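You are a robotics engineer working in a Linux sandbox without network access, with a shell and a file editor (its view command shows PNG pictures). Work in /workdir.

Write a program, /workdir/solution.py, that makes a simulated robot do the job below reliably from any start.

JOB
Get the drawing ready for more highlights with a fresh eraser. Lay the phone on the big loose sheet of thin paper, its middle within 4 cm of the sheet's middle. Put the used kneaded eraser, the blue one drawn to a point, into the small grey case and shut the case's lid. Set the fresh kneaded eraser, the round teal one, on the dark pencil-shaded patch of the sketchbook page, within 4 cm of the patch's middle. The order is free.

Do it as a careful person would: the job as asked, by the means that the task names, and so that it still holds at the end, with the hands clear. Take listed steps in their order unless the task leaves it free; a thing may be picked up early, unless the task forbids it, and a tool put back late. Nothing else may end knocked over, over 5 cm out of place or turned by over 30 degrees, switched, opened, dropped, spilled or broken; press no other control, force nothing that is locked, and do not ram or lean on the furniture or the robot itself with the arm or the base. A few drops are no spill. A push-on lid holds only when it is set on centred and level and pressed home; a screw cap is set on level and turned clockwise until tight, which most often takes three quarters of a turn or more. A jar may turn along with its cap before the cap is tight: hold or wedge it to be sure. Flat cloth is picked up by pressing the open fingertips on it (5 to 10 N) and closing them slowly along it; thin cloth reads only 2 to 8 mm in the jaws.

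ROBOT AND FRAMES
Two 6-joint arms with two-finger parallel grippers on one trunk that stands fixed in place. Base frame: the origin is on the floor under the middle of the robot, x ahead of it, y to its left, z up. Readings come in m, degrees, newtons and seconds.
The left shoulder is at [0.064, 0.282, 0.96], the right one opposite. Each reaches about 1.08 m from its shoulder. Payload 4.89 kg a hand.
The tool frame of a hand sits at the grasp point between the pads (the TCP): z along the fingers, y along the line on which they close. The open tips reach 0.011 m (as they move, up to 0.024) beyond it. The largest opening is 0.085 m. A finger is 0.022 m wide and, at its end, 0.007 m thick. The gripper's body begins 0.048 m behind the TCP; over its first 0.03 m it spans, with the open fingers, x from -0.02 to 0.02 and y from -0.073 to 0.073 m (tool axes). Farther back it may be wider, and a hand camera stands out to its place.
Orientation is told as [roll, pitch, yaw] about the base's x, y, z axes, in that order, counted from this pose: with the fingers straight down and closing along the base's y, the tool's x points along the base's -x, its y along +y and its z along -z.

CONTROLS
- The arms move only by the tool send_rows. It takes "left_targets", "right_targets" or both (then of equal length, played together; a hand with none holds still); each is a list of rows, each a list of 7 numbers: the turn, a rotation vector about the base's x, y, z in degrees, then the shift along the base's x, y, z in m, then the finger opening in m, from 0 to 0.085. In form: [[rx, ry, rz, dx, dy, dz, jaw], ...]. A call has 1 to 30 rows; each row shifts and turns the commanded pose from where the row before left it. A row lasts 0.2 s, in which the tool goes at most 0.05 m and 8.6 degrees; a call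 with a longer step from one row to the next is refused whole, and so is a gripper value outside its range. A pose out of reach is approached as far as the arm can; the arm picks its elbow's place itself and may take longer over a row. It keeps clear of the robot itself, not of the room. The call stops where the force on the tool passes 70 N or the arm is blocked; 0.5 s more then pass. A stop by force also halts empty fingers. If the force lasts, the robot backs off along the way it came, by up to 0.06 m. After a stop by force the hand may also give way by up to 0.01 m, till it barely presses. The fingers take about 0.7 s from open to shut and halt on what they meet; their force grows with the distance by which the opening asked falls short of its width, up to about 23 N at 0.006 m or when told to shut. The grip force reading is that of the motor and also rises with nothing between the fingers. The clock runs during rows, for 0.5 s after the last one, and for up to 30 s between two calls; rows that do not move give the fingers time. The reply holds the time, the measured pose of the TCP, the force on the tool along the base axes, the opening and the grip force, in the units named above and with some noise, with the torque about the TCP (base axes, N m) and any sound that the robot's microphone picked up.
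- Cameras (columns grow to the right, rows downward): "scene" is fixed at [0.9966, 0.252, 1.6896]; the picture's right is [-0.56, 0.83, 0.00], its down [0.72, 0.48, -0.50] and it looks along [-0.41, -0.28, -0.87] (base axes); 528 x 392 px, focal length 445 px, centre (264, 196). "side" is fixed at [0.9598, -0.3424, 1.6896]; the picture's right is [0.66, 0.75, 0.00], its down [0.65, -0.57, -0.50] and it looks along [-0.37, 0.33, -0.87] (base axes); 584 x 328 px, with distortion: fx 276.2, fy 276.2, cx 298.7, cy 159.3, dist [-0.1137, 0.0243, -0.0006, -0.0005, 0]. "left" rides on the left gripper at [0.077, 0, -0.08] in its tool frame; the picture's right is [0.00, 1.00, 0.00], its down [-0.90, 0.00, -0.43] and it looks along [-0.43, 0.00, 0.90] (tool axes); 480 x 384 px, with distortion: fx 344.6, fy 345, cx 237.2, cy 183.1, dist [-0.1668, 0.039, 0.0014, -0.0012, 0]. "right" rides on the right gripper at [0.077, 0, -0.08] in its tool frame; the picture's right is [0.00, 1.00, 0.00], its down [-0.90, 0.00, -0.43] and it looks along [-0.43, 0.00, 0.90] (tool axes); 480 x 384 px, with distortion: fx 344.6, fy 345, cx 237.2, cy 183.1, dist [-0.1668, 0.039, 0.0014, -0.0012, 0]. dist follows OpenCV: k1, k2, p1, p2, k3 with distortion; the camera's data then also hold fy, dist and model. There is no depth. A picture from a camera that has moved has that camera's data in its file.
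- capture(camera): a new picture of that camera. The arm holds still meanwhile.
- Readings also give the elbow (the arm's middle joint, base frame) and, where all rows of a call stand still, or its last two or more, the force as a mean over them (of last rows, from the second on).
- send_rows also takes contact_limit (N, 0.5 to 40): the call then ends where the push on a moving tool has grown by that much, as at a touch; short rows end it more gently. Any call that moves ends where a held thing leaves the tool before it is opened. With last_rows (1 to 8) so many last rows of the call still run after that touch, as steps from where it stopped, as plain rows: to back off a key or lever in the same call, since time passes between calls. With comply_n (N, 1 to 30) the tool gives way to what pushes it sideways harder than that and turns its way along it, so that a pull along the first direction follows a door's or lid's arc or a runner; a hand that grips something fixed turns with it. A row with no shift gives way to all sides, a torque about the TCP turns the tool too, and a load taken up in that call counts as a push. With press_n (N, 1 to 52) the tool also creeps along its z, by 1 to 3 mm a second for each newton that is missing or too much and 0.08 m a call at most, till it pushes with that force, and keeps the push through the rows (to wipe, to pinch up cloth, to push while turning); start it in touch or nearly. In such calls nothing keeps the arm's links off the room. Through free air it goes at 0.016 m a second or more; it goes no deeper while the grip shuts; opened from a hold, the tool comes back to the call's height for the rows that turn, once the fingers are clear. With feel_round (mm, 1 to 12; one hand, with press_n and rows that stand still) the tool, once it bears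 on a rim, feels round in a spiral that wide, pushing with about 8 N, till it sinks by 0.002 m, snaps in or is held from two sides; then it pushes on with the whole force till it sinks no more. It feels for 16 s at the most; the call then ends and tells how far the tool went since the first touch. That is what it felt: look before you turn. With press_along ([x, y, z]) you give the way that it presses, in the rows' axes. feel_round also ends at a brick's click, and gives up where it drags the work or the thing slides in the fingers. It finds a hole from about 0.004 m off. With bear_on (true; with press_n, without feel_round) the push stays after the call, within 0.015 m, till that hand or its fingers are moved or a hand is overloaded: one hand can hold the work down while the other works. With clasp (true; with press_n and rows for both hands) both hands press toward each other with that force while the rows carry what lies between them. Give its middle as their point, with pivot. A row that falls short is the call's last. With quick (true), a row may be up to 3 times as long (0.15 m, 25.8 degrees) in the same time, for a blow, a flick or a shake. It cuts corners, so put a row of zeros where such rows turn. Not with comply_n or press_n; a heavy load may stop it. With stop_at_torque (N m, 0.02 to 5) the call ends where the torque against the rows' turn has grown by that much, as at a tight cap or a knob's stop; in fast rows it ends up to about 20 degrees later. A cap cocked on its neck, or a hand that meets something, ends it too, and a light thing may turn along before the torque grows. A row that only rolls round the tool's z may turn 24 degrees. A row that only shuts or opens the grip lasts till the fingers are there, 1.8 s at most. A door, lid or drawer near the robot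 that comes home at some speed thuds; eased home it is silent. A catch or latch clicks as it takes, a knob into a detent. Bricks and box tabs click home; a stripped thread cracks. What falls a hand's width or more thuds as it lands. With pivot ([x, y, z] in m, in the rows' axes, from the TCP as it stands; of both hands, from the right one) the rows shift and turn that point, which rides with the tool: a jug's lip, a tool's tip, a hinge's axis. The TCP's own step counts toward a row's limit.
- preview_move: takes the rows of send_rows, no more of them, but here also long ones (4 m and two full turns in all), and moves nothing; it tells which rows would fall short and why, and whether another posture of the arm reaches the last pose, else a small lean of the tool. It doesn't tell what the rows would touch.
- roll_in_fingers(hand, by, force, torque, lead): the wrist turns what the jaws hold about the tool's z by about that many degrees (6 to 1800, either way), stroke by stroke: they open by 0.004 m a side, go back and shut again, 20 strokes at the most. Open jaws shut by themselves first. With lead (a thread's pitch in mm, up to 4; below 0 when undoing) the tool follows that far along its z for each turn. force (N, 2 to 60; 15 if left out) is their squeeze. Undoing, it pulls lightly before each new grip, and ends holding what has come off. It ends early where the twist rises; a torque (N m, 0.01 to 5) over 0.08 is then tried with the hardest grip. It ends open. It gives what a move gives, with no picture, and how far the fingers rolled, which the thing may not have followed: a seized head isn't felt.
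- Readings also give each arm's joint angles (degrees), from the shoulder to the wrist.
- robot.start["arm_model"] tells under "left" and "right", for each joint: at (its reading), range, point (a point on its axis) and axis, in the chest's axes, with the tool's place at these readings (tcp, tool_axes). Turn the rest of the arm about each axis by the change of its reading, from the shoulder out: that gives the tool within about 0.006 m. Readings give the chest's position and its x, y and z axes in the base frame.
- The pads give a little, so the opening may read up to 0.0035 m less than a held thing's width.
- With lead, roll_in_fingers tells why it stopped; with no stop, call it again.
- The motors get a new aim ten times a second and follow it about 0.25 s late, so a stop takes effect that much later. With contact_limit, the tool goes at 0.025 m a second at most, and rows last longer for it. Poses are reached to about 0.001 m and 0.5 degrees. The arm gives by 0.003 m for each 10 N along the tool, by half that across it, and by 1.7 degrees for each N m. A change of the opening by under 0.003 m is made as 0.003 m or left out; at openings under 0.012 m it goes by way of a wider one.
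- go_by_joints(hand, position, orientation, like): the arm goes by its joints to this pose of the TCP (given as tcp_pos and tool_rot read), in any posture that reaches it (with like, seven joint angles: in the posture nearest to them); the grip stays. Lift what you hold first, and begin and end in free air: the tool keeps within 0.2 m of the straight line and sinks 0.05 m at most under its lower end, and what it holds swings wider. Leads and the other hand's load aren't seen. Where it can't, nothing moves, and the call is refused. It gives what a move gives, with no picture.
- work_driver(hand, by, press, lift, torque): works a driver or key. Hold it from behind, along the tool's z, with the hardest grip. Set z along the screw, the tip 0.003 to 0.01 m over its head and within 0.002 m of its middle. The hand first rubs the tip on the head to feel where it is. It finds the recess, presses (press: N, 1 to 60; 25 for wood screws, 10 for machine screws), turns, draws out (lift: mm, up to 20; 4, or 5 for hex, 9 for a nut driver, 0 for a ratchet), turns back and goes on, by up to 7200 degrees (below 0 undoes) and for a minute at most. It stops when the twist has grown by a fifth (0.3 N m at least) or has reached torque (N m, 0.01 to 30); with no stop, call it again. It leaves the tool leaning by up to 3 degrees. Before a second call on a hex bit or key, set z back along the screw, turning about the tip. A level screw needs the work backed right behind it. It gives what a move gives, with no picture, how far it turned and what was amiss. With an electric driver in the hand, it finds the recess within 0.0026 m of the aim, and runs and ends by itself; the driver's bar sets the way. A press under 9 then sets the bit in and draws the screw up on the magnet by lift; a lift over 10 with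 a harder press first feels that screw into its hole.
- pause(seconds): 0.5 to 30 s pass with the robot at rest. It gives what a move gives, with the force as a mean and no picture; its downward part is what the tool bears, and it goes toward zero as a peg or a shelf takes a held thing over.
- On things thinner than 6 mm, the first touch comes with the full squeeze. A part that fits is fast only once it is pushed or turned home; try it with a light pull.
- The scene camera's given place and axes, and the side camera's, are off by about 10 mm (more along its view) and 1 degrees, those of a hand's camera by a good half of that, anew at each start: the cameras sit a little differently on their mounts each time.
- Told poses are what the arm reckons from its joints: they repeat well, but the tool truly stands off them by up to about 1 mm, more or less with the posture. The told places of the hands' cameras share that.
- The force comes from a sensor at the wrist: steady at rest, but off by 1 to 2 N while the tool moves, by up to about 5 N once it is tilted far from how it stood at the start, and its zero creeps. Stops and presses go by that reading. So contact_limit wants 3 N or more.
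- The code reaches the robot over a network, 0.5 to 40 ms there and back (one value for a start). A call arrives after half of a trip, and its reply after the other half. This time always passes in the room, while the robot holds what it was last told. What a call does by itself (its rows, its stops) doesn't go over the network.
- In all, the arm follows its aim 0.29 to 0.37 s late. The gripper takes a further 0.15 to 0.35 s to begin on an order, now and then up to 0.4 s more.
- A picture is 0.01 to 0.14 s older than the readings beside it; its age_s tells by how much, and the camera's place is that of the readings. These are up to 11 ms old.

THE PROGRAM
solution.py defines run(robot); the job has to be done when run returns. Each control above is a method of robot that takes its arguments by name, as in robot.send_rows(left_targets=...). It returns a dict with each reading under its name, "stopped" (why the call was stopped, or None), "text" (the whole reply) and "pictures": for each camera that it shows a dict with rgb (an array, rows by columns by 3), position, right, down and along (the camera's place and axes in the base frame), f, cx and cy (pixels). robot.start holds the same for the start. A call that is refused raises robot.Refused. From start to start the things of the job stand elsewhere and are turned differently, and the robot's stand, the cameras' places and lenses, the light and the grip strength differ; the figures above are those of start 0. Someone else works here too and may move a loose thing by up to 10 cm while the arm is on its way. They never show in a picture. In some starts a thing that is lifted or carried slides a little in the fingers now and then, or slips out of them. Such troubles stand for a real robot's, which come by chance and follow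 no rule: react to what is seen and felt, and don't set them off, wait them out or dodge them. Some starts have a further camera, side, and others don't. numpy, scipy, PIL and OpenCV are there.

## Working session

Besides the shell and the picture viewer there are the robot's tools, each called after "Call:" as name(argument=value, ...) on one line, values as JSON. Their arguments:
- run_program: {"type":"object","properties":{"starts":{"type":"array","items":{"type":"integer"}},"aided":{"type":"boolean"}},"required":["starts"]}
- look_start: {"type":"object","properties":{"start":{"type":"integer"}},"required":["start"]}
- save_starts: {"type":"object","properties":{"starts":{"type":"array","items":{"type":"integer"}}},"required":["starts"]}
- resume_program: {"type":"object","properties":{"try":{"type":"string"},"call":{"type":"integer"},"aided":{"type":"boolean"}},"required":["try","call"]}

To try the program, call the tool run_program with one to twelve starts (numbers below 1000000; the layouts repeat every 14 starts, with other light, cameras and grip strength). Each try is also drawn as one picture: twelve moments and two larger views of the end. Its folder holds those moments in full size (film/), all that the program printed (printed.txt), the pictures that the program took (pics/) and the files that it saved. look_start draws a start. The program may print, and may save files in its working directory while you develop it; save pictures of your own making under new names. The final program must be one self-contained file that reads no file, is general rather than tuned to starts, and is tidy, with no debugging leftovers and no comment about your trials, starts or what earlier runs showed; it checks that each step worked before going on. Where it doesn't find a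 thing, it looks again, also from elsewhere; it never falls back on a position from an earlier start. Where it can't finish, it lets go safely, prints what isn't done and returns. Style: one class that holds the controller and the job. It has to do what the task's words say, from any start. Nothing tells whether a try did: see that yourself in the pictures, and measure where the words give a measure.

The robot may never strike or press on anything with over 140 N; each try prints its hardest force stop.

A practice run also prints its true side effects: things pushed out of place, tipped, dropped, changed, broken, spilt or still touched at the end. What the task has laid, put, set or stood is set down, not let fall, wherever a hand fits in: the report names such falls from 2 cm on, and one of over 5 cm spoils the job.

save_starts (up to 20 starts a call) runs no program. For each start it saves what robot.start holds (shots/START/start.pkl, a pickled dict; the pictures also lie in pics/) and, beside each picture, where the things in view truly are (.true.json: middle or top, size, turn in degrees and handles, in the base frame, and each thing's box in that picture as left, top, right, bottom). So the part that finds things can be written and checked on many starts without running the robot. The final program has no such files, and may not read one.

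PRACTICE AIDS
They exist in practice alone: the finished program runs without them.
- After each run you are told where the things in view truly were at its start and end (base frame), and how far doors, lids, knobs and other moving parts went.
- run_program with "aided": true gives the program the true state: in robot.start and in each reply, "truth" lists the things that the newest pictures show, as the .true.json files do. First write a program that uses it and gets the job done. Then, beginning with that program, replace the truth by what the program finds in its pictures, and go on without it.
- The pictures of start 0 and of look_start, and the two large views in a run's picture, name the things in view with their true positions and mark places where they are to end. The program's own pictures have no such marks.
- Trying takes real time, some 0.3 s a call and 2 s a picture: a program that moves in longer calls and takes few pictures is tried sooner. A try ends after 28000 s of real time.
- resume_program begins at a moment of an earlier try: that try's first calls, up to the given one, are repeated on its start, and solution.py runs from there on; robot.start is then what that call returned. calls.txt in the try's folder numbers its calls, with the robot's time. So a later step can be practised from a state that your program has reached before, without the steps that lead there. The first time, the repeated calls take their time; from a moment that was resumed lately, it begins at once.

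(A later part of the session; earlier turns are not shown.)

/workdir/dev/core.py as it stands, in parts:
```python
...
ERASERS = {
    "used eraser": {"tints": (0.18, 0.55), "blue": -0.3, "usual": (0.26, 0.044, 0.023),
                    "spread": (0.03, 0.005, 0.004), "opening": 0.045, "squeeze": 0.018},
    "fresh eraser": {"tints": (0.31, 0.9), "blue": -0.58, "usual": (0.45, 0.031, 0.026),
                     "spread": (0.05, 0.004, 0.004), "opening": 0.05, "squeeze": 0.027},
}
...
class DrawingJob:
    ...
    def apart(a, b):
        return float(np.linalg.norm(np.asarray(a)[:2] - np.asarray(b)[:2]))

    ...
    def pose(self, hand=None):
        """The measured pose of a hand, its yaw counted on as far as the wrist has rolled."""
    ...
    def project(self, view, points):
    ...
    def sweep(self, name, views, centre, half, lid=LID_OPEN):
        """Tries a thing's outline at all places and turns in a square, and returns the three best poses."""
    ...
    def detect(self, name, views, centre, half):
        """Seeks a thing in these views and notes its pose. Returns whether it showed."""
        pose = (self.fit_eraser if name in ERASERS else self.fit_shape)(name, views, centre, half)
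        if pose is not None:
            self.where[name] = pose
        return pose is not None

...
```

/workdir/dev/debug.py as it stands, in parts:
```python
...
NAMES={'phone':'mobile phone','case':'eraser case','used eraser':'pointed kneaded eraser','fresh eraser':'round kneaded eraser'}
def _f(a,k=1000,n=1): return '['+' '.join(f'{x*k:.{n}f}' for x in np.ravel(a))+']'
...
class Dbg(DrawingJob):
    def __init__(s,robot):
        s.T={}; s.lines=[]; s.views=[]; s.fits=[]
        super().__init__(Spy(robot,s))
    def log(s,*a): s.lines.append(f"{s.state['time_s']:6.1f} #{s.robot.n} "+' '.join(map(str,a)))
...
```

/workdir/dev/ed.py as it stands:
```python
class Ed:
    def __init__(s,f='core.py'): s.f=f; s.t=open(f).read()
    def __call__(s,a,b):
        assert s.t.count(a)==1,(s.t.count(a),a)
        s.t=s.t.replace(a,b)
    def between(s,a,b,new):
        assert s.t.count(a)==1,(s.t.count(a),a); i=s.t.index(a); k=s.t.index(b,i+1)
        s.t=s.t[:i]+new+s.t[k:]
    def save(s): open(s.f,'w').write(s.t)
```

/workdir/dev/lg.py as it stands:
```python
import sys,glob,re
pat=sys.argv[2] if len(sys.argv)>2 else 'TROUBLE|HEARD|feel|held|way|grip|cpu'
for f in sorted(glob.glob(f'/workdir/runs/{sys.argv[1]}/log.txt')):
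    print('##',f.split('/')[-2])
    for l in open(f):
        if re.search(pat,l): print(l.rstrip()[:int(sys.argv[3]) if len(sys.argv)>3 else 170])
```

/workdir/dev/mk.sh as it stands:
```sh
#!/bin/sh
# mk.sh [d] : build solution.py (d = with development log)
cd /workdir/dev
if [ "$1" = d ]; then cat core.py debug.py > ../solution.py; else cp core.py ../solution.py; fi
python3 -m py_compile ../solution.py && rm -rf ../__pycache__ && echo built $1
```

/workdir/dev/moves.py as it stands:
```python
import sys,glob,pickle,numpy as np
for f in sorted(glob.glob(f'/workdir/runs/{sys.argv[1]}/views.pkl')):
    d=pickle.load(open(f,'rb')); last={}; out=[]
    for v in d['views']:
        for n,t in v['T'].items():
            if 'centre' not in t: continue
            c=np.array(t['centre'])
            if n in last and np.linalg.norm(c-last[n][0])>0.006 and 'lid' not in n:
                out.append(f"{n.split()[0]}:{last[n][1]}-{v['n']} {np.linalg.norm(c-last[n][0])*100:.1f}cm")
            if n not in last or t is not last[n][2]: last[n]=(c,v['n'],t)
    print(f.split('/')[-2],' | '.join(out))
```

```bash
cd /workdir/dev; python3 moves.py '01[3-5]*'
```

```text
013_start5 pointed:50-54 3.6cm | pointed:54-57 46.4cm | pointed:57-60 4.5cm | pointed:60-68 3.9cm | mobile:94-106 12.0cm | phone:94-106 12.1cm | phone:94-106 12.0cm | round:121-126 4.0cm | round:126-136 43.6cm
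013_start9 pointed:38-42 3.6cm | pointed:42-46 36.7cm | pointed:46-49 4.5cm | pointed:49-57 3.9cm | mobile:121-133 12.0cm | phone:121-133 12.2cm | phone:121-133 12.1cm | round:148-151 3.8cm | round:152-158 4.2cm | round:168-173 4.2cm | round:173-183 46.3cm
014_start0 pointed:37-40 3.7cm | pointed:40-44 38.7cm | pointed:44-47 4.4cm | pointed:47-55 3.9cm | mobile:119-130 12.0cm | phone:119-130 12.0cm | phone:119-130 12.0cm | round:145-150 4.0cm | round:150-160 50.9cm
014_start13 pointed:37-40 3.6cm | pointed:40-43 28.4cm | pointed:43-46 4.6cm | pointed:46-54 3.9cm | mobile:80-92 12.1cm | phone:80-92 12.1cm | phone:80-92 12.0cm | round:113-117 4.1cm | round:117-129 44.3cm
014_start2 pointed:37-40 3.5cm | pointed:40-44 44.9cm | pointed:44-47 4.5cm | pointed:47-55 3.8cm | mobile:81-93 12.0cm | phone:81-93 11.9cm | phone:81-93 12.0cm | round:111-115 3.9cm | round:115-125 43.3cm
014_start21 pointed:37-40 3.6cm | pointed:40-43 47.3cm | pointed:43-46 4.5cm | pointed:46-54 3.9cm | mobile:94-106 12.0cm | phone:94-106 12.0cm | phone:94-106 12.0cm | round:124-128 4.0cm | round:128-139 44.5cm
014_start6 pointed:37-40 3.5cm | pointed:40-43 31.4cm | pointed:43-46 4.5cm | pointed:46-54 4.0cm | mobile:92-103 12.0cm | phone:92-103 12.1cm | phone:92-103 12.1cm | round:117-121 4.0cm | round:121-130 35.0cm
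014_start9 pointed:38-41 3.6cm | pointed:41-45 36.7cm | pointed:45-48 4.5cm | pointed:48-56 3.9cm | mobile:82-94 12.1cm | phone:82-94 12.1cm | phone:82-94 12.1cm | round:109-114 4.0cm | round:114-124 44.4cm
015_start101 pointed:37-40 3.5cm | pointed:40-43 25.0cm | pointed:43-46 4.5cm | pointed:46-54 3.7cm | mobile:80-92 12.0cm | phone:80-92 12.0cm | phone:80-92 12.0cm | round:110-115 4.1cm | round:115-126 44.5cm
015_start102 pointed:37-41 3.6cm | pointed:41-45 35.8cm | pointed:45-48 4.5cm | pointed:48-56 3.8cm | mobile:82-94 12.0cm | phone:82-94 12.0cm | phone:82-94 12.0cm | round:109-113 4.0cm | round:113-123 44.2cm
015_start103 pointed:37-41 3.5cm | pointed:41-44 46.1cm | pointed:44-47 4.6cm | pointed:47-55 3.7cm | mobile:81-93 11.9cm | phone:81-93 12.0cm | phone:81-93 12.0cm | round:108-112 4.1cm | round:112-122 44.3cm
015_start104 pointed:37-40 3.6cm | pointed:40-43 31.2cm | pointed:43-46 4.4cm | pointed:46-54 4.0cm | mobile:92-103 12.1cm | phone:92-103 12.2cm | phone:92-103 12.2cm | round:117-121 4.0cm | round:121-130 35.0cm
015_start105 pointed:37-40 3.6cm | pointed:40-43 47.6cm | pointed:43-46 4.6cm | pointed:46-54 3.9cm | mobile:80-91 10.7cm | phone:80-91 10.7cm | phone:80-91 10.7cm | round:109-113 3.7cm | round:113-124 44.2cm
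015_start106 pointed:37-40 3.4cm | pointed:40-43 38.1cm | pointed:43-46 4.5cm | pointed:46-54 3.7cm | mobile:80-92 12.0cm | phone:80-92 12.0cm | phone:80-92 12.0cm | round:110-114 3.9cm | round:114-125 44.3cm
015_start107 pointed:38-41 3.5cm | pointed:41-45 36.7cm | pointed:45-48 4.5cm | pointed:48-56 3.9cm | mobile:82-94 12.1cm | phone:82-94 12.1cm | phone:82-94 12.0cm | round:109-113 4.0cm | round:113-123 44.2cm
015_start108 pointed:37-40 0.7cm | pointed:54-58 3.4cm | pointed:58-61 50.3cm | pointed:61-64 4.5cm | pointed:64-72 3.7cm | mobile:98-110 12.0cm | phone:98-110 12.0cm | phone:98-110 12.0cm | round:128-132 4.1cm | round:132-143 44.3cm
```

```bash
cd /workdir/dev; cat > e1.py <<'EOF'
from ed import Ed
rep=Ed()
rep("shown = fit > 0.5 and self.apart(pose, last) < 0.006","shown = fit > 0.5 and self.apart(pose, last) < (0.012 if name == \"phone\" else 0.006)")
rep('''        try:
            return action(*arguments)
        except (RuntimeError, ValueError, self.robot.Refused) as trouble:
''','''        troubles = (RuntimeError, ValueError, cv2.error, self.robot.Refused)
        try:
            return action(*arguments)
        except troubles as trouble:
''')
rep('''            except (RuntimeError, ValueError, self.robot.Refused) as trouble:
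                print(f"Setback while''','''            except troubles as trouble:
                print(f"Setback while''')
rep.save()
EOF
python3 e1.py
cat > fake.py <<'EOF'

# belief perturbation: as if the thing had been moved after the look
_rng=np.random.default_rng()
class Fake(Dbg):
    faked=None
    def find(s,name):
        p=super().find(name)
        s.faked=s.faked or {}
        import inspect
        who=inspect.stack()[1].function
        key=(name,who)
        if name in NAMES and who in('take_phone','take_eraser','eraser_stowed','lid_shut') and key not in s.faked:
            s.faked[key]=1
            if _rng.random()<0.7:
                a=_rng.uniform(0,6.283); r=_rng.uniform(0.01,0.06); t=_rng.uniform(-40,40)
                p=p.copy(); p[:3]+=[r*np.cos(a),r*np.sin(a),t]; s.where[name]=p
                s.log('FAKE',name,who,_f([r*np.cos(a),r*np.sin(a)]),round(t))
        return p
Dbg=Fake
EOF
sed -i 's/super().__init__(Spy(robot,s))/DrawingJob.__init__(s,Spy(robot,s))/' debug.py
cat core.py debug.py fake.py > ../solution.py; python3 -m py_compile ../solution.py && rm -rf ../__pycache__; awk 'length>120' core.py | wc -l; awk '{print length}' core.py | sort -n | tail -3
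```

```text
6
123
126
127
```

Call:
run_program(starts=[110,111,112,113], aided=true)

```text
start 110: the program ran to its end; ended at 260 s after 185 calls; force stops 0; side effects: none; picture: runs/016_start110/film.png
truly, at the start (base frame, m): mobile phone middle [0.649, -0.084, 0.771], turned -91.0 degrees; sketchbook middle [0.764, -0.101, 0.763], turned -91.0 degrees; pointed kneaded eraser middle [0.645, -0.216, 0.772]; eraser case middle [0.418, 0.119, 0.773], turned 111.0 degrees; eraser case lid middle [0.379, 0.104, 0.812], turned to 120.0 degrees (shut 0.0, open 120.0); round kneaded eraser middle [0.846, 0.178, 0.769]; headphones power key middle [0.652, 0.211, 0.831], slid to -0.0 (shut 0.0, open 0.001); keyed ear cup middle [0.672, 0.22, 0.8], turned to 0.0 degrees (shut 0.0, open 95.0); plain ear cup middle [0.58, 0.199, 0.801], turned to 0.0 degrees (shut 0.0, open 95.0); folding headphones middle [0.618, 0.212, 0.784], turned -90.0 degrees; white eraser chip middle [0.616, 0.152, 0.762], turned -90.0 degrees; clear wrapper middle [0.852, 0.183, 0.761], its own corners [[0.836, 0.202, 0.76], [0.827, 0.164, 0.76], [0.869, 0.165, 0.761], [0.874, 0.206, 0.762]], 100% lying open; plain wooden pencil middle [0.889, 0.124, 0.763], turned 175.0 degrees; thin paper sheet middle [0.76, -0.045, 0.765], its own corners [[0.555, 0.108, 0.764], [0.535, -0.168, 0.765], [0.972, -0.199, 0.765], [0.964, 0.08, 0.765]], 100% lying open
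truly, at the end (base frame, m): mobile phone middle [0.763, -0.046, 0.771], turned -91.0 degrees; sketchbook middle [0.764, -0.101, 0.763], turned -91.0 degrees; pointed kneaded eraser middle [0.42, 0.119, 0.769]; eraser case middle [0.418, 0.119, 0.773], turned 111.0 degrees; eraser case lid middle [0.421, 0.12, 0.787], turned to -0.0 degrees (shut 0.0, open 120.0); round kneaded eraser middle [0.651, -0.218, 0.774]; folding headphones middle [0.618, 0.212, 0.784], turned -90.0 degrees; plain ear cup middle [0.58, 0.199, 0.801], turned to 0.0 degrees (shut 0.0, open 95.0)
truly, parts that move: eraser case lid turns from 0 (shut) to 120 (open) degrees: 120 at the start, -0 to 120 on the way, -0 at the end; headphones power key slides from 0 (shut) to 1 (open) mm: -0 at the start, -0 to -0 on the way, -0 at the end; keyed ear cup turns from 0 (shut) to 95 (open) degrees: 0 at the start, 0 to 0 on the way, 0 at the end; plain ear cup turns from 0 (shut) to 95 (open) degrees: 0 at the start, 0 to 0 on the way, 0 at the end; phone volume key slides from 0 (shut) to 1 (open) mm: -0 at the start, -0 to -0 on the way, -0 at the end; phone power key slides from 0 (shut) to 1 (open) mm: -0 at the start, -0 to -0 on the way, -0 at the end
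Setback: the used eraser has been moved
Setback: the fingers did not get behind the lid
Setback: the phone has been moved
Setback: the fresh eraser has been moved
All done.

start 111: the program ran to its end; ended at 256 s after 211 calls; force stops 0; side effects: none; picture: runs/016_start111/film.png
truly, at the start (base frame, m): mobile phone middle [0.699, -0.134, 0.771], turned -91.0 degrees; sketchbook middle [0.814, -0.151, 0.763], turned -91.0 degrees; pointed kneaded eraser middle [0.695, -0.266, 0.772]; eraser case middle [0.429, -0.174, 0.773], turned -45.0 degrees; eraser case lid middle [0.459, -0.144, 0.812], turned to 120.0 degrees (shut 0.0, open 120.0); round kneaded eraser middle [0.896, 0.129, 0.769]; plain ear cup middle [0.63, 0.149, 0.801], turned to 0.0 degrees (shut 0.0, open 95.0); headphones power key middle [0.702, 0.161, 0.831], slid to -0.0 (shut 0.0, open 0.001); folding headphones middle [0.668, 0.162, 0.784], turned -90.0 degrees; white eraser chip middle [0.666, 0.102, 0.762], turned -90.0 degrees; keyed ear cup middle [0.722, 0.171, 0.8], turned to 0.0 degrees (shut 0.0, open 95.0); thin paper sheet middle [0.81, -0.095, 0.765], its own corners [[0.604, 0.059, 0.764], [0.585, -0.218, 0.765], [1.022, -0.249, 0.765], [1.014, 0.03, 0.765]], 100% lying open; clear wrapper middle [0.902, 0.133, 0.761], its own corners [[0.886, 0.152, 0.76], [0.877, 0.114, 0.76], [0.919, 0.115, 0.761], [0.923, 0.156, 0.762]], 100% lying open
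truly, at the end (base frame, m): mobile phone middle [0.812, -0.095, 0.771], turned -91.0 degrees; sketchbook middle [0.814, -0.151, 0.763], turned -91.0 degrees; pointed kneaded eraser middle [0.433, -0.171, 0.771]; eraser case middle [0.43, -0.174, 0.773], turned -44.0 degrees; eraser case lid middle [0.428, -0.175, 0.787], turned to -0.0 degrees (shut 0.0, open 120.0); round kneaded eraser middle [0.704, -0.272, 0.774]
truly, parts that move: eraser case lid turns from 0 (shut) to 120 (open) degrees: 120 at the start, -0 to 120 on the way, -0 at the end; plain ear cup turns from 0 (shut) to 95 (open) degrees: 0 at the start, 0 to 0 on the way, 0 at the end; headphones power key slides from 0 (shut) to 1 (open) mm: -0 at the start, -0 to -0 on the way, -0 at the end; keyed ear cup turns from 0 (shut) to 95 (open) degrees: 0 at the start, 0 to 0 on the way, 0 at the end; phone power key slides from 0 (shut) to 1 (open) mm: -0 at the start, -0 to -0 on the way, -0 at the end; phone volume key slides from 0 (shut) to 1 (open) mm: -0 at the start, -0 to -0 on the way, -0 at the end
Setback: the fingers did not get behind the lid
Setback: the fingers did not come down beside the phone
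Setback: stopped in row 2 (right hand): the held thing left the tool; the commanded pose is now the measured one
Setback: the fresh eraser has been moved
All done.

start 112: the program ran to its end; ended at 230 s after 164 calls; force stops 0; side effects: none; picture: runs/016_start112/film.png
truly, at the start (base frame, m): mobile phone middle [0.563, -0.118, 0.771], turned -87.0 degrees; sketchbook middle [0.679, -0.126, 0.763], turned -86.0 degrees; pointed kneaded eraser middle [0.57, -0.249, 0.772]; eraser case middle [0.413, 0.1, 0.773], turned 1.0 degrees; eraser case lid middle [0.412, 0.142, 0.812], turned to 120.0 degrees (shut 0.0, open 120.0); round kneaded eraser middle [0.846, 0.178, 0.769]; headphones power key middle [0.652, 0.211, 0.831], slid to -0.0 (shut 0.0, open 0.001); phone volume key middle [0.605, -0.154, 0.771], slid to -0.0 (shut 0.0, open 0.001); plain ear cup middle [0.58, 0.199, 0.801], turned to 0.0 degrees (shut 0.0, open 95.0); keyed ear cup middle [0.672, 0.22, 0.8], turned to 0.0 degrees (shut 0.0, open 95.0); phone power key middle [0.577, -0.155, 0.771], slid to -0.0 (shut 0.0, open 0.001); folding headphones middle [0.618, 0.212, 0.784], turned -90.0 degrees; thin paper sheet middle [0.671, -0.07, 0.765], its own corners [[0.454, 0.067, 0.764], [0.457, -0.211, 0.765], [0.895, -0.206, 0.765], [0.864, 0.071, 0.765]], 100% lying open; white eraser chip middle [0.616, 0.152, 0.762], turned -90.0 degrees; pencil shaving middle [0.923, -0.285, 0.761], turned -90.0 degrees; clear wrapper middle [0.852, 0.183, 0.761], its own corners [[0.836, 0.202, 0.76], [0.827, 0.164, 0.76], [0.869, 0.165, 0.761], [0.874, 0.206, 0.762]], 100% lying open
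truly, at the end (base frame, m): mobile phone middle [0.674, -0.07, 0.771], turned -86.0 degrees; sketchbook middle [0.679, -0.126, 0.763], turned -86.0 degrees; pointed kneaded eraser middle [0.414, 0.102, 0.769]; eraser case middle [0.413, 0.1, 0.773], turned 1.0 degrees; eraser case lid middle [0.413, 0.097, 0.787], turned to -0.0 degrees (shut 0.0, open 120.0); round kneaded eraser middle [0.577, -0.253, 0.774]; folding headphones middle [0.618, 0.212, 0.784], turned -90.0 degrees; plain ear cup middle [0.58, 0.199, 0.801], turned to 0.0 degrees (shut 0.0, open 95.0)
truly, parts that move: eraser case lid turns from 0 (shut) to 120 (open) degrees: 120 at the start, -0 to 120 on the way, -0 at the end; headphones power key slides from 0 (shut) to 1 (open) mm: -0 at the start, -0 to -0 on the way, -0 at the end; phone volume key slides from 0 (shut) to 1 (open) mm: -0 at the start, -0 to -0 on the way, -0 at the end; plain ear cup turns from 0 (shut) to 95 (open) degrees: 0 at the start, 0 to 0 on the way, 0 at the end; keyed ear cup turns from 0 (shut) to 95 (open) degrees: 0 at the start, 0 to 0 on the way, 0 at the end; phone power key slides from 0 (shut) to 1 (open) mm: -0 at the start, -0 to -0 on the way, -0 at the end
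Setback: the used eraser has been moved
Setback: the phone has been moved
Setback: the fresh eraser has been moved
All done.

start 113: the program ran to its end; ended at 215 s after 154 calls; force stops 0; side effects: none; picture: runs/016_start113/film.png
truly, at the start (base frame, m): mobile phone middle [0.649, -0.084, 0.771], turned -91.0 degrees; sketchbook middle [0.764, -0.101, 0.763], turned -91.0 degrees; pointed kneaded eraser middle [0.645, -0.216, 0.772]; eraser case middle [0.414, -0.041, 0.773], turned -141.0 degrees; eraser case lid middle [0.44, -0.074, 0.812], turned to 120.0 degrees (shut 0.0, open 120.0); round kneaded eraser middle [0.846, 0.178, 0.769]; headphones power key middle [0.652, 0.211, 0.831], slid to -0.0 (shut 0.0, open 0.001); plain ear cup middle [0.58, 0.199, 0.801], turned to 0.0 degrees (shut 0.0, open 95.0); folding headphones middle [0.618, 0.212, 0.784], turned -90.0 degrees; keyed ear cup middle [0.672, 0.22, 0.8], turned to 0.0 degrees (shut 0.0, open 95.0); white eraser chip middle [0.616, 0.152, 0.762], turned -90.0 degrees; thin paper sheet middle [0.76, -0.045, 0.765], its own corners [[0.555, 0.108, 0.764], [0.535, -0.168, 0.765], [0.972, -0.199, 0.765], [0.964, 0.08, 0.765]], 100% lying open; clear wrapper middle [0.852, 0.183, 0.761], its own corners [[0.836, 0.202, 0.76], [0.827, 0.164, 0.76], [0.869, 0.165, 0.761], [0.874, 0.206, 0.762]], 100% lying open
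truly, at the end (base frame, m): mobile phone middle [0.762, -0.044, 0.771], turned -91.0 degrees; sketchbook middle [0.764, -0.101, 0.763], turned -91.0 degrees; pointed kneaded eraser middle [0.415, -0.042, 0.77]; eraser case middle [0.414, -0.041, 0.773], turned -141.0 degrees; eraser case lid middle [0.412, -0.039, 0.787], turned to -0.0 degrees (shut 0.0, open 120.0); round kneaded eraser middle [0.65, -0.219, 0.775]; folding headphones middle [0.618, 0.212, 0.784], turned -90.0 degrees; plain ear cup middle [0.58, 0.199, 0.801], turned to 0.0 degrees (shut 0.0, open 95.0)
truly, parts that move: eraser case lid turns from 0 (shut) to 120 (open) degrees: 120 at the start, -0 to 120 on the way, -0 at the end; headphones power key slides from 0 (shut) to 1 (open) mm: -0 at the start, -0 to -0 on the way, -0 at the end; plain ear cup turns from 0 (shut) to 95 (open) degrees: 0 at the start, 0 to 0 on the way, 0 at the end; keyed ear cup turns from 0 (shut) to 95 (open) degrees: 0 at the start, 0 to 0 on the way, 0 at the end; phone volume key slides from 0 (shut) to 1 (open) mm: -0 at the start, -0 to -0 on the way, -0 at the end; phone power key slides from 0 (shut) to 1 (open) mm: -0 at the start, -0 to -0 on the way, -0 at the end
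Setback: the fresh eraser has been moved
All done.
```

```bash
cd /workdir; python3 dev/lg.py '016*' 'FAKE|TROUBLE|unmoved.*False' 130; sed -n '/== lid_shut True/,/== phone_laid True/p' runs/016_start111/log.txt | grep -v preview | cut -c1-160 | head -50
```

```text
## 016_start110
  38.2 #28 FAKE case eraser_stowed [-48.2 15.6] -23
  43.1 #31 FAKE used eraser take_eraser [-14.7 4.0] -12
  49.6 #34 unmoved used eraser False [14.0 -3.6][44.8 23.6]
  49.6 #34 TROUBLE stow_eraser RuntimeError('the used eraser has been moved')
 102.3 #71 FAKE case lid_shut [-55.5 -17.6] 9
 109.4 #75 unmoved case False q 0.01 d [1.2 -0.9] [0.3 0.0] err [-53.8 -18.5] 9.2
 109.4 #75 TROUBLE shut_lid RuntimeError('the fingers did not get behind the lid')
 147.0 #99 FAKE phone take_phone [-43.3 5.7] -32
 150.0 #102 unmoved phone False q 0.14 d [-0.6 -1.4] [-1.7] err [-43.7 3.7] -33.3
 150.0 #102 TROUBLE lay_phone RuntimeError('the phone has been moved')
 195.6 #137 FAKE fresh eraser take_eraser [25.2 -39.7] -15
 197.9 #140 unmoved fresh eraser False
 197.9 #140 TROUBLE set_eraser RuntimeError('the fresh eraser has been moved')
## 016_start111
  38.4 #28 FAKE case eraser_stowed [-45.4 6.9] -1
  61.8 #45 unmoved case False q 0.01 d [0.0 -0.0] [-0.3 0.0] err [-45.3 6.4] -1.6
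  83.8 #65 FAKE case lid_shut [-11.4 18.6] 21
  88.3 #69 unmoved case False q 0.02 d [0.3 0.1] [0.4 -0.3] err [-11.0 18.0] 21.6
  88.3 #69 TROUBLE shut_lid RuntimeError('the fingers did not get behind the lid')
 116.0 #90 FAKE phone take_phone [-12.2 -0.1] 10
 121.5 #94 TROUBLE lay_phone RuntimeError('the fingers did not come down beside the phone')
 140.3 #112 TROUBLE lay_phone RuntimeError('stopped in row 2 (right hand): the held thing left the tool; the commanded pose is now
 190.0 #155 FAKE fresh eraser take_eraser [27.5 -2.1] -29
 192.5 #159 unmoved fresh eraser False [-28.2 2.4][29.8 27.9]
 192.5 #159 TROUBLE set_eraser RuntimeError('the fresh eraser has been moved')
## 016_start112
  38.0 #28 FAKE case eraser_stowed [-0.8 -10.1] 11
  43.0 #31 FAKE used eraser take_eraser [-13.6 1.0] -9
  49.8 #34 unmoved used eraser False [12.9 -0.7][44.5 23.4]
  49.8 #34 TROUBLE stow_eraser RuntimeError('the used eraser has been moved')
 122.8 #84 FAKE phone take_phone [38.0 33.6] 24
 125.7 #87 unmoved phone False q 0.11 d [-2.6 2.2] [4.4] err [35.9 35.0] 28.5
 125.7 #87 TROUBLE lay_phone RuntimeError('the phone has been moved')
 171.3 #120 FAKE fresh eraser take_eraser [14.7 10.4] -2
 173.5 #123 unmoved fresh eraser False [-14.9 -10.4][29.5 28.2]
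 173.5 #123 TROUBLE set_eraser RuntimeError('the fresh eraser has been moved')
## 016_start113
  37.4 #28 FAKE case eraser_stowed [-17.3 11.1] 30
  59.0 #44 unmoved case False q 0.13 d [-5.5 6.8] [-5.3 0.4] err [-22.2 18.0] 25.2
 147.7 #105 FAKE fresh eraser take_eraser [48.3 28.1] 19
 150.1 #108 unmoved fresh eraser False
 150.1 #108 TROUBLE set_eraser RuntimeError('the fresh eraser has been moved')
 109.3 #83 == lid_shut True
 113.5 #87 detect sheet r 1 [0.812 -0.096][176]   q [0.87 0.57 0.54]
 113.5 #87 detect phone r 1 [0.698 -0.135][359]  err [-0.7 -0.9] -0.4  q [0.99 0.67 0.62]
 113.5 #87 == phone_laid False
 116.0 #90 detect phone r 1 [0.699 -0.135][-1]  err [-0.4 -1.1] 0.2  q [0.81 0.53 0.49]
 116.0 #90 FAKE phone take_phone [-12.2 -0.1] 10
 118.7 #93 unmoved phone True q 0.60 d [2.1 0.9] [-9.7] err [-10.4 -0.2] 0.0
 121.5 #94 feel True tips 16.9 lean [0 0] yaw 9 
 121.5 #94 TROUBLE lay_phone RuntimeError('the fingers did not come down beside the phone') 
 126.0 #99 detect sheet r 1 [0.812 -0.096][176]   q [0.87 0.67 0.54]
 126.0 #99 detect phone r 1 [0.699 -0.135][359]  err [0.0 -1.3] -0.2  q [0.99 0.66 0.63]
 126.0 #99 == phone_laid False
 128.4 #102 detect phone r 1 [0.699 -0.136][-1]  err [0.1 -1.8] 0.2  q [0.80 0.52 0.51]
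 131.0 #105 unmoved phone True q 0.82 d [1.1 0.4] [-0.4] err [1.2 -1.5] -0.2
 134.5 #106 feel True tips 6.8 lean [0 0] yaw -1 
 135.8 #108 unmoved phone True q 0.80 d [1.3 0.4] [-0.5] err [1.4 -1.4] -0.3
 137.8 #109 grip 70.5 0.0788 17.5
 140.3 #112 TROUBLE lay_phone RuntimeError('stopped in row 2 (right hand): the held thing left the tool; the commanded pose is now the measured one') 
 142.2 #113 grip 85.0 0.0853 0.0
 148.0 #119 detect sheet r 1 [0.812 -0.096][176]   q [0.86 0.58 0.54]
 148.0 #119 detect phone r 1 [0.698 -0.136][359]  err [-0.7 -0.7] -0.4  q [0.99 0.68 0.63]
 148.0 #119 == phone_laid False
 150.4 #122 detect phone r 1 [0.699 -0.136][359]  err [-0.1 -1.0] -0.2  q [0.79 0.54 0.51]
 152.9 #125 unmoved phone True q 0.82 d [0.8 -0.2] [-0.1] err [0.6 -1.2] -0.3
 156.5 #126 feel True tips 6.9 lean [-0 0] yaw -1 
 157.8 #128 unmoved phone True q 0.79 d [0.7 -0.1] [-0.4] err [0.6 -1.1] -0.6
 159.8 #129 grip 70.5 0.0788 17.7
 167.6 #133 feel True tips 6.5 lean [0 -0] yaw -1 
 169.9 #134 grip 85.0 0.0853 0.0
 174.1 #136 == lay_phone None
 176.7 #140 detect sheet r 1 [0.812 -0.096][176]   q [0.86 0.62 0.59]
 176.7 #140 detect phone r 1 [0.812 -0.096][359]  err [-0.0 -0.6] -0.5  q [0.98 0.61 0.61]
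 176.7 #140 == phone_laid True
 245.6 #203 == lid_shut True
 249.7 #207 detect sheet r 1 [0.812 -0.096][176]   q [0.86 0.62 0.58]
 249.7 #207 detect phone r 1 [0.812 -0.096][358]  err [-0.2 -0.9] -0.6  q [0.98 0.61 0.60]
 249.7 #207 == phone_laid True
```

```bash
cd /workdir/dev; cat > e1.py <<'EOF'
from ed import Ed
rep=Ed()
rep('''            shown = fit > 0.5 and self.apart(pose, last) < (0.012 if name == "phone" else 0.006)
''','''            slack = 0.012 if name == "phone" else 0.006
            shown = fit > 0.5 and self.apart(pose, last) < slack and abs(pose[2] - last[2]) < 5
''')
rep('''        opening, squeeze = ERASERS[name]["opening"], ERASERS[name]["squeeze"]
''','''        opening, squeeze = ERASERS[name]["opening"] - 0.002 * attempt, ERASERS[name]["squeeze"]
''')
rep('''            far = max((self.apart(self.foot[hand], self.where[name]) for name in names if name in self.where), default=0)
            return max(far, 0.87), hand != self.hand
''','''            stretches = [self.apart(self.foot[hand], self.where[name]) for name in names if name in self.where]
            return max(stretches + [0.87]), hand != self.hand
''')
rep.save()
EOF
python3 e1.py; awk 'length>120 {print FILENAME":"NR": "$0}' core.py
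```

```text
core.py:527:                      for k, hull in enumerate(hulls) if k != owner) for owner, pixel in zip(owners, pixels + 2 * normals)]
core.py:552:             return np.concatenate([(((self.project(view, mixes @ corners) - found) * normals).sum(1) + guess[-1]) / slack
core.py:593:             guesses += [pose + [0, 0, flip, 0] for pose in self.sweep(name, views, centre, half, 0.0) for flip in (0, 180)]
core.py:700:         for left, right, distance, pitch in (([0.42, 0.27], [0.42, -0.15], 0.45, 20), ([0.78, 0.25], [0.76, -0.15], 0.48, 5)):
core.py:935:         return self.detect("fresh eraser", [self.view], middle, 0.12) and self.apart(self.where["fresh eraser"], middle) < 0.02
```

```bash
cd /workdir/dev; cat > e1.py <<'EOF'
from ed import Ed
rep=Ed()
rep('''                     for k, hull in enumerate(hulls) if k != owner) for owner, pixel in zip(owners, pixels + 2 * normals)]
''','''                     for k, hull in enumerate(hulls) if k != owner)
                 for owner, pixel in zip(owners, pixels + 2 * normals)]
''')
rep('''            return np.concatenate([(((self.project(view, mixes @ corners) - found) * normals).sum(1) + guess[-1]) / slack
                                   for view, mixes, found, normals, slack in edges])
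''','''            return np.concatenate([
                (((self.project(view, mixes @ corners) - found) * normals).sum(1) + guess[-1]) / slack
                for view, mixes, found, normals, slack in edges])
''')
rep('''            guesses += [pose + [0, 0, flip, 0] for pose in self.sweep(name, views, centre, half, 0.0) for flip in (0, 180)]
''','''            shut = self.sweep(name, views, centre, half, 0.0)
            guesses += [pose + [0, 0, flip, 0] for pose in shut for flip in (0, 180)]
''')
rep('''        for left, right, distance, pitch in (([0.42, 0.27], [0.42, -0.15], 0.45, 20), ([0.78, 0.25], [0.76, -0.15], 0.48, 5)):
''','''        for left, right, distance, pitch in (([0.42, 0.27], [0.42, -0.15], 0.45, 20),
                                             ([0.78, 0.25], [0.76, -0.15], 0.48, 5)):
''')
rep('''        return self.detect("fresh eraser", [self.view], middle, 0.12) and self.apart(self.where["fresh eraser"], middle) < 0.02
''','''        seen = self.detect("fresh eraser", [self.view], middle, 0.12)
        return seen and self.apart(self.where["fresh eraser"], middle) < 0.02
''')
rep.save()
EOF
python3 e1.py; awk 'length>120' core.py; ./mk.sh d
```

```text
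built d
```

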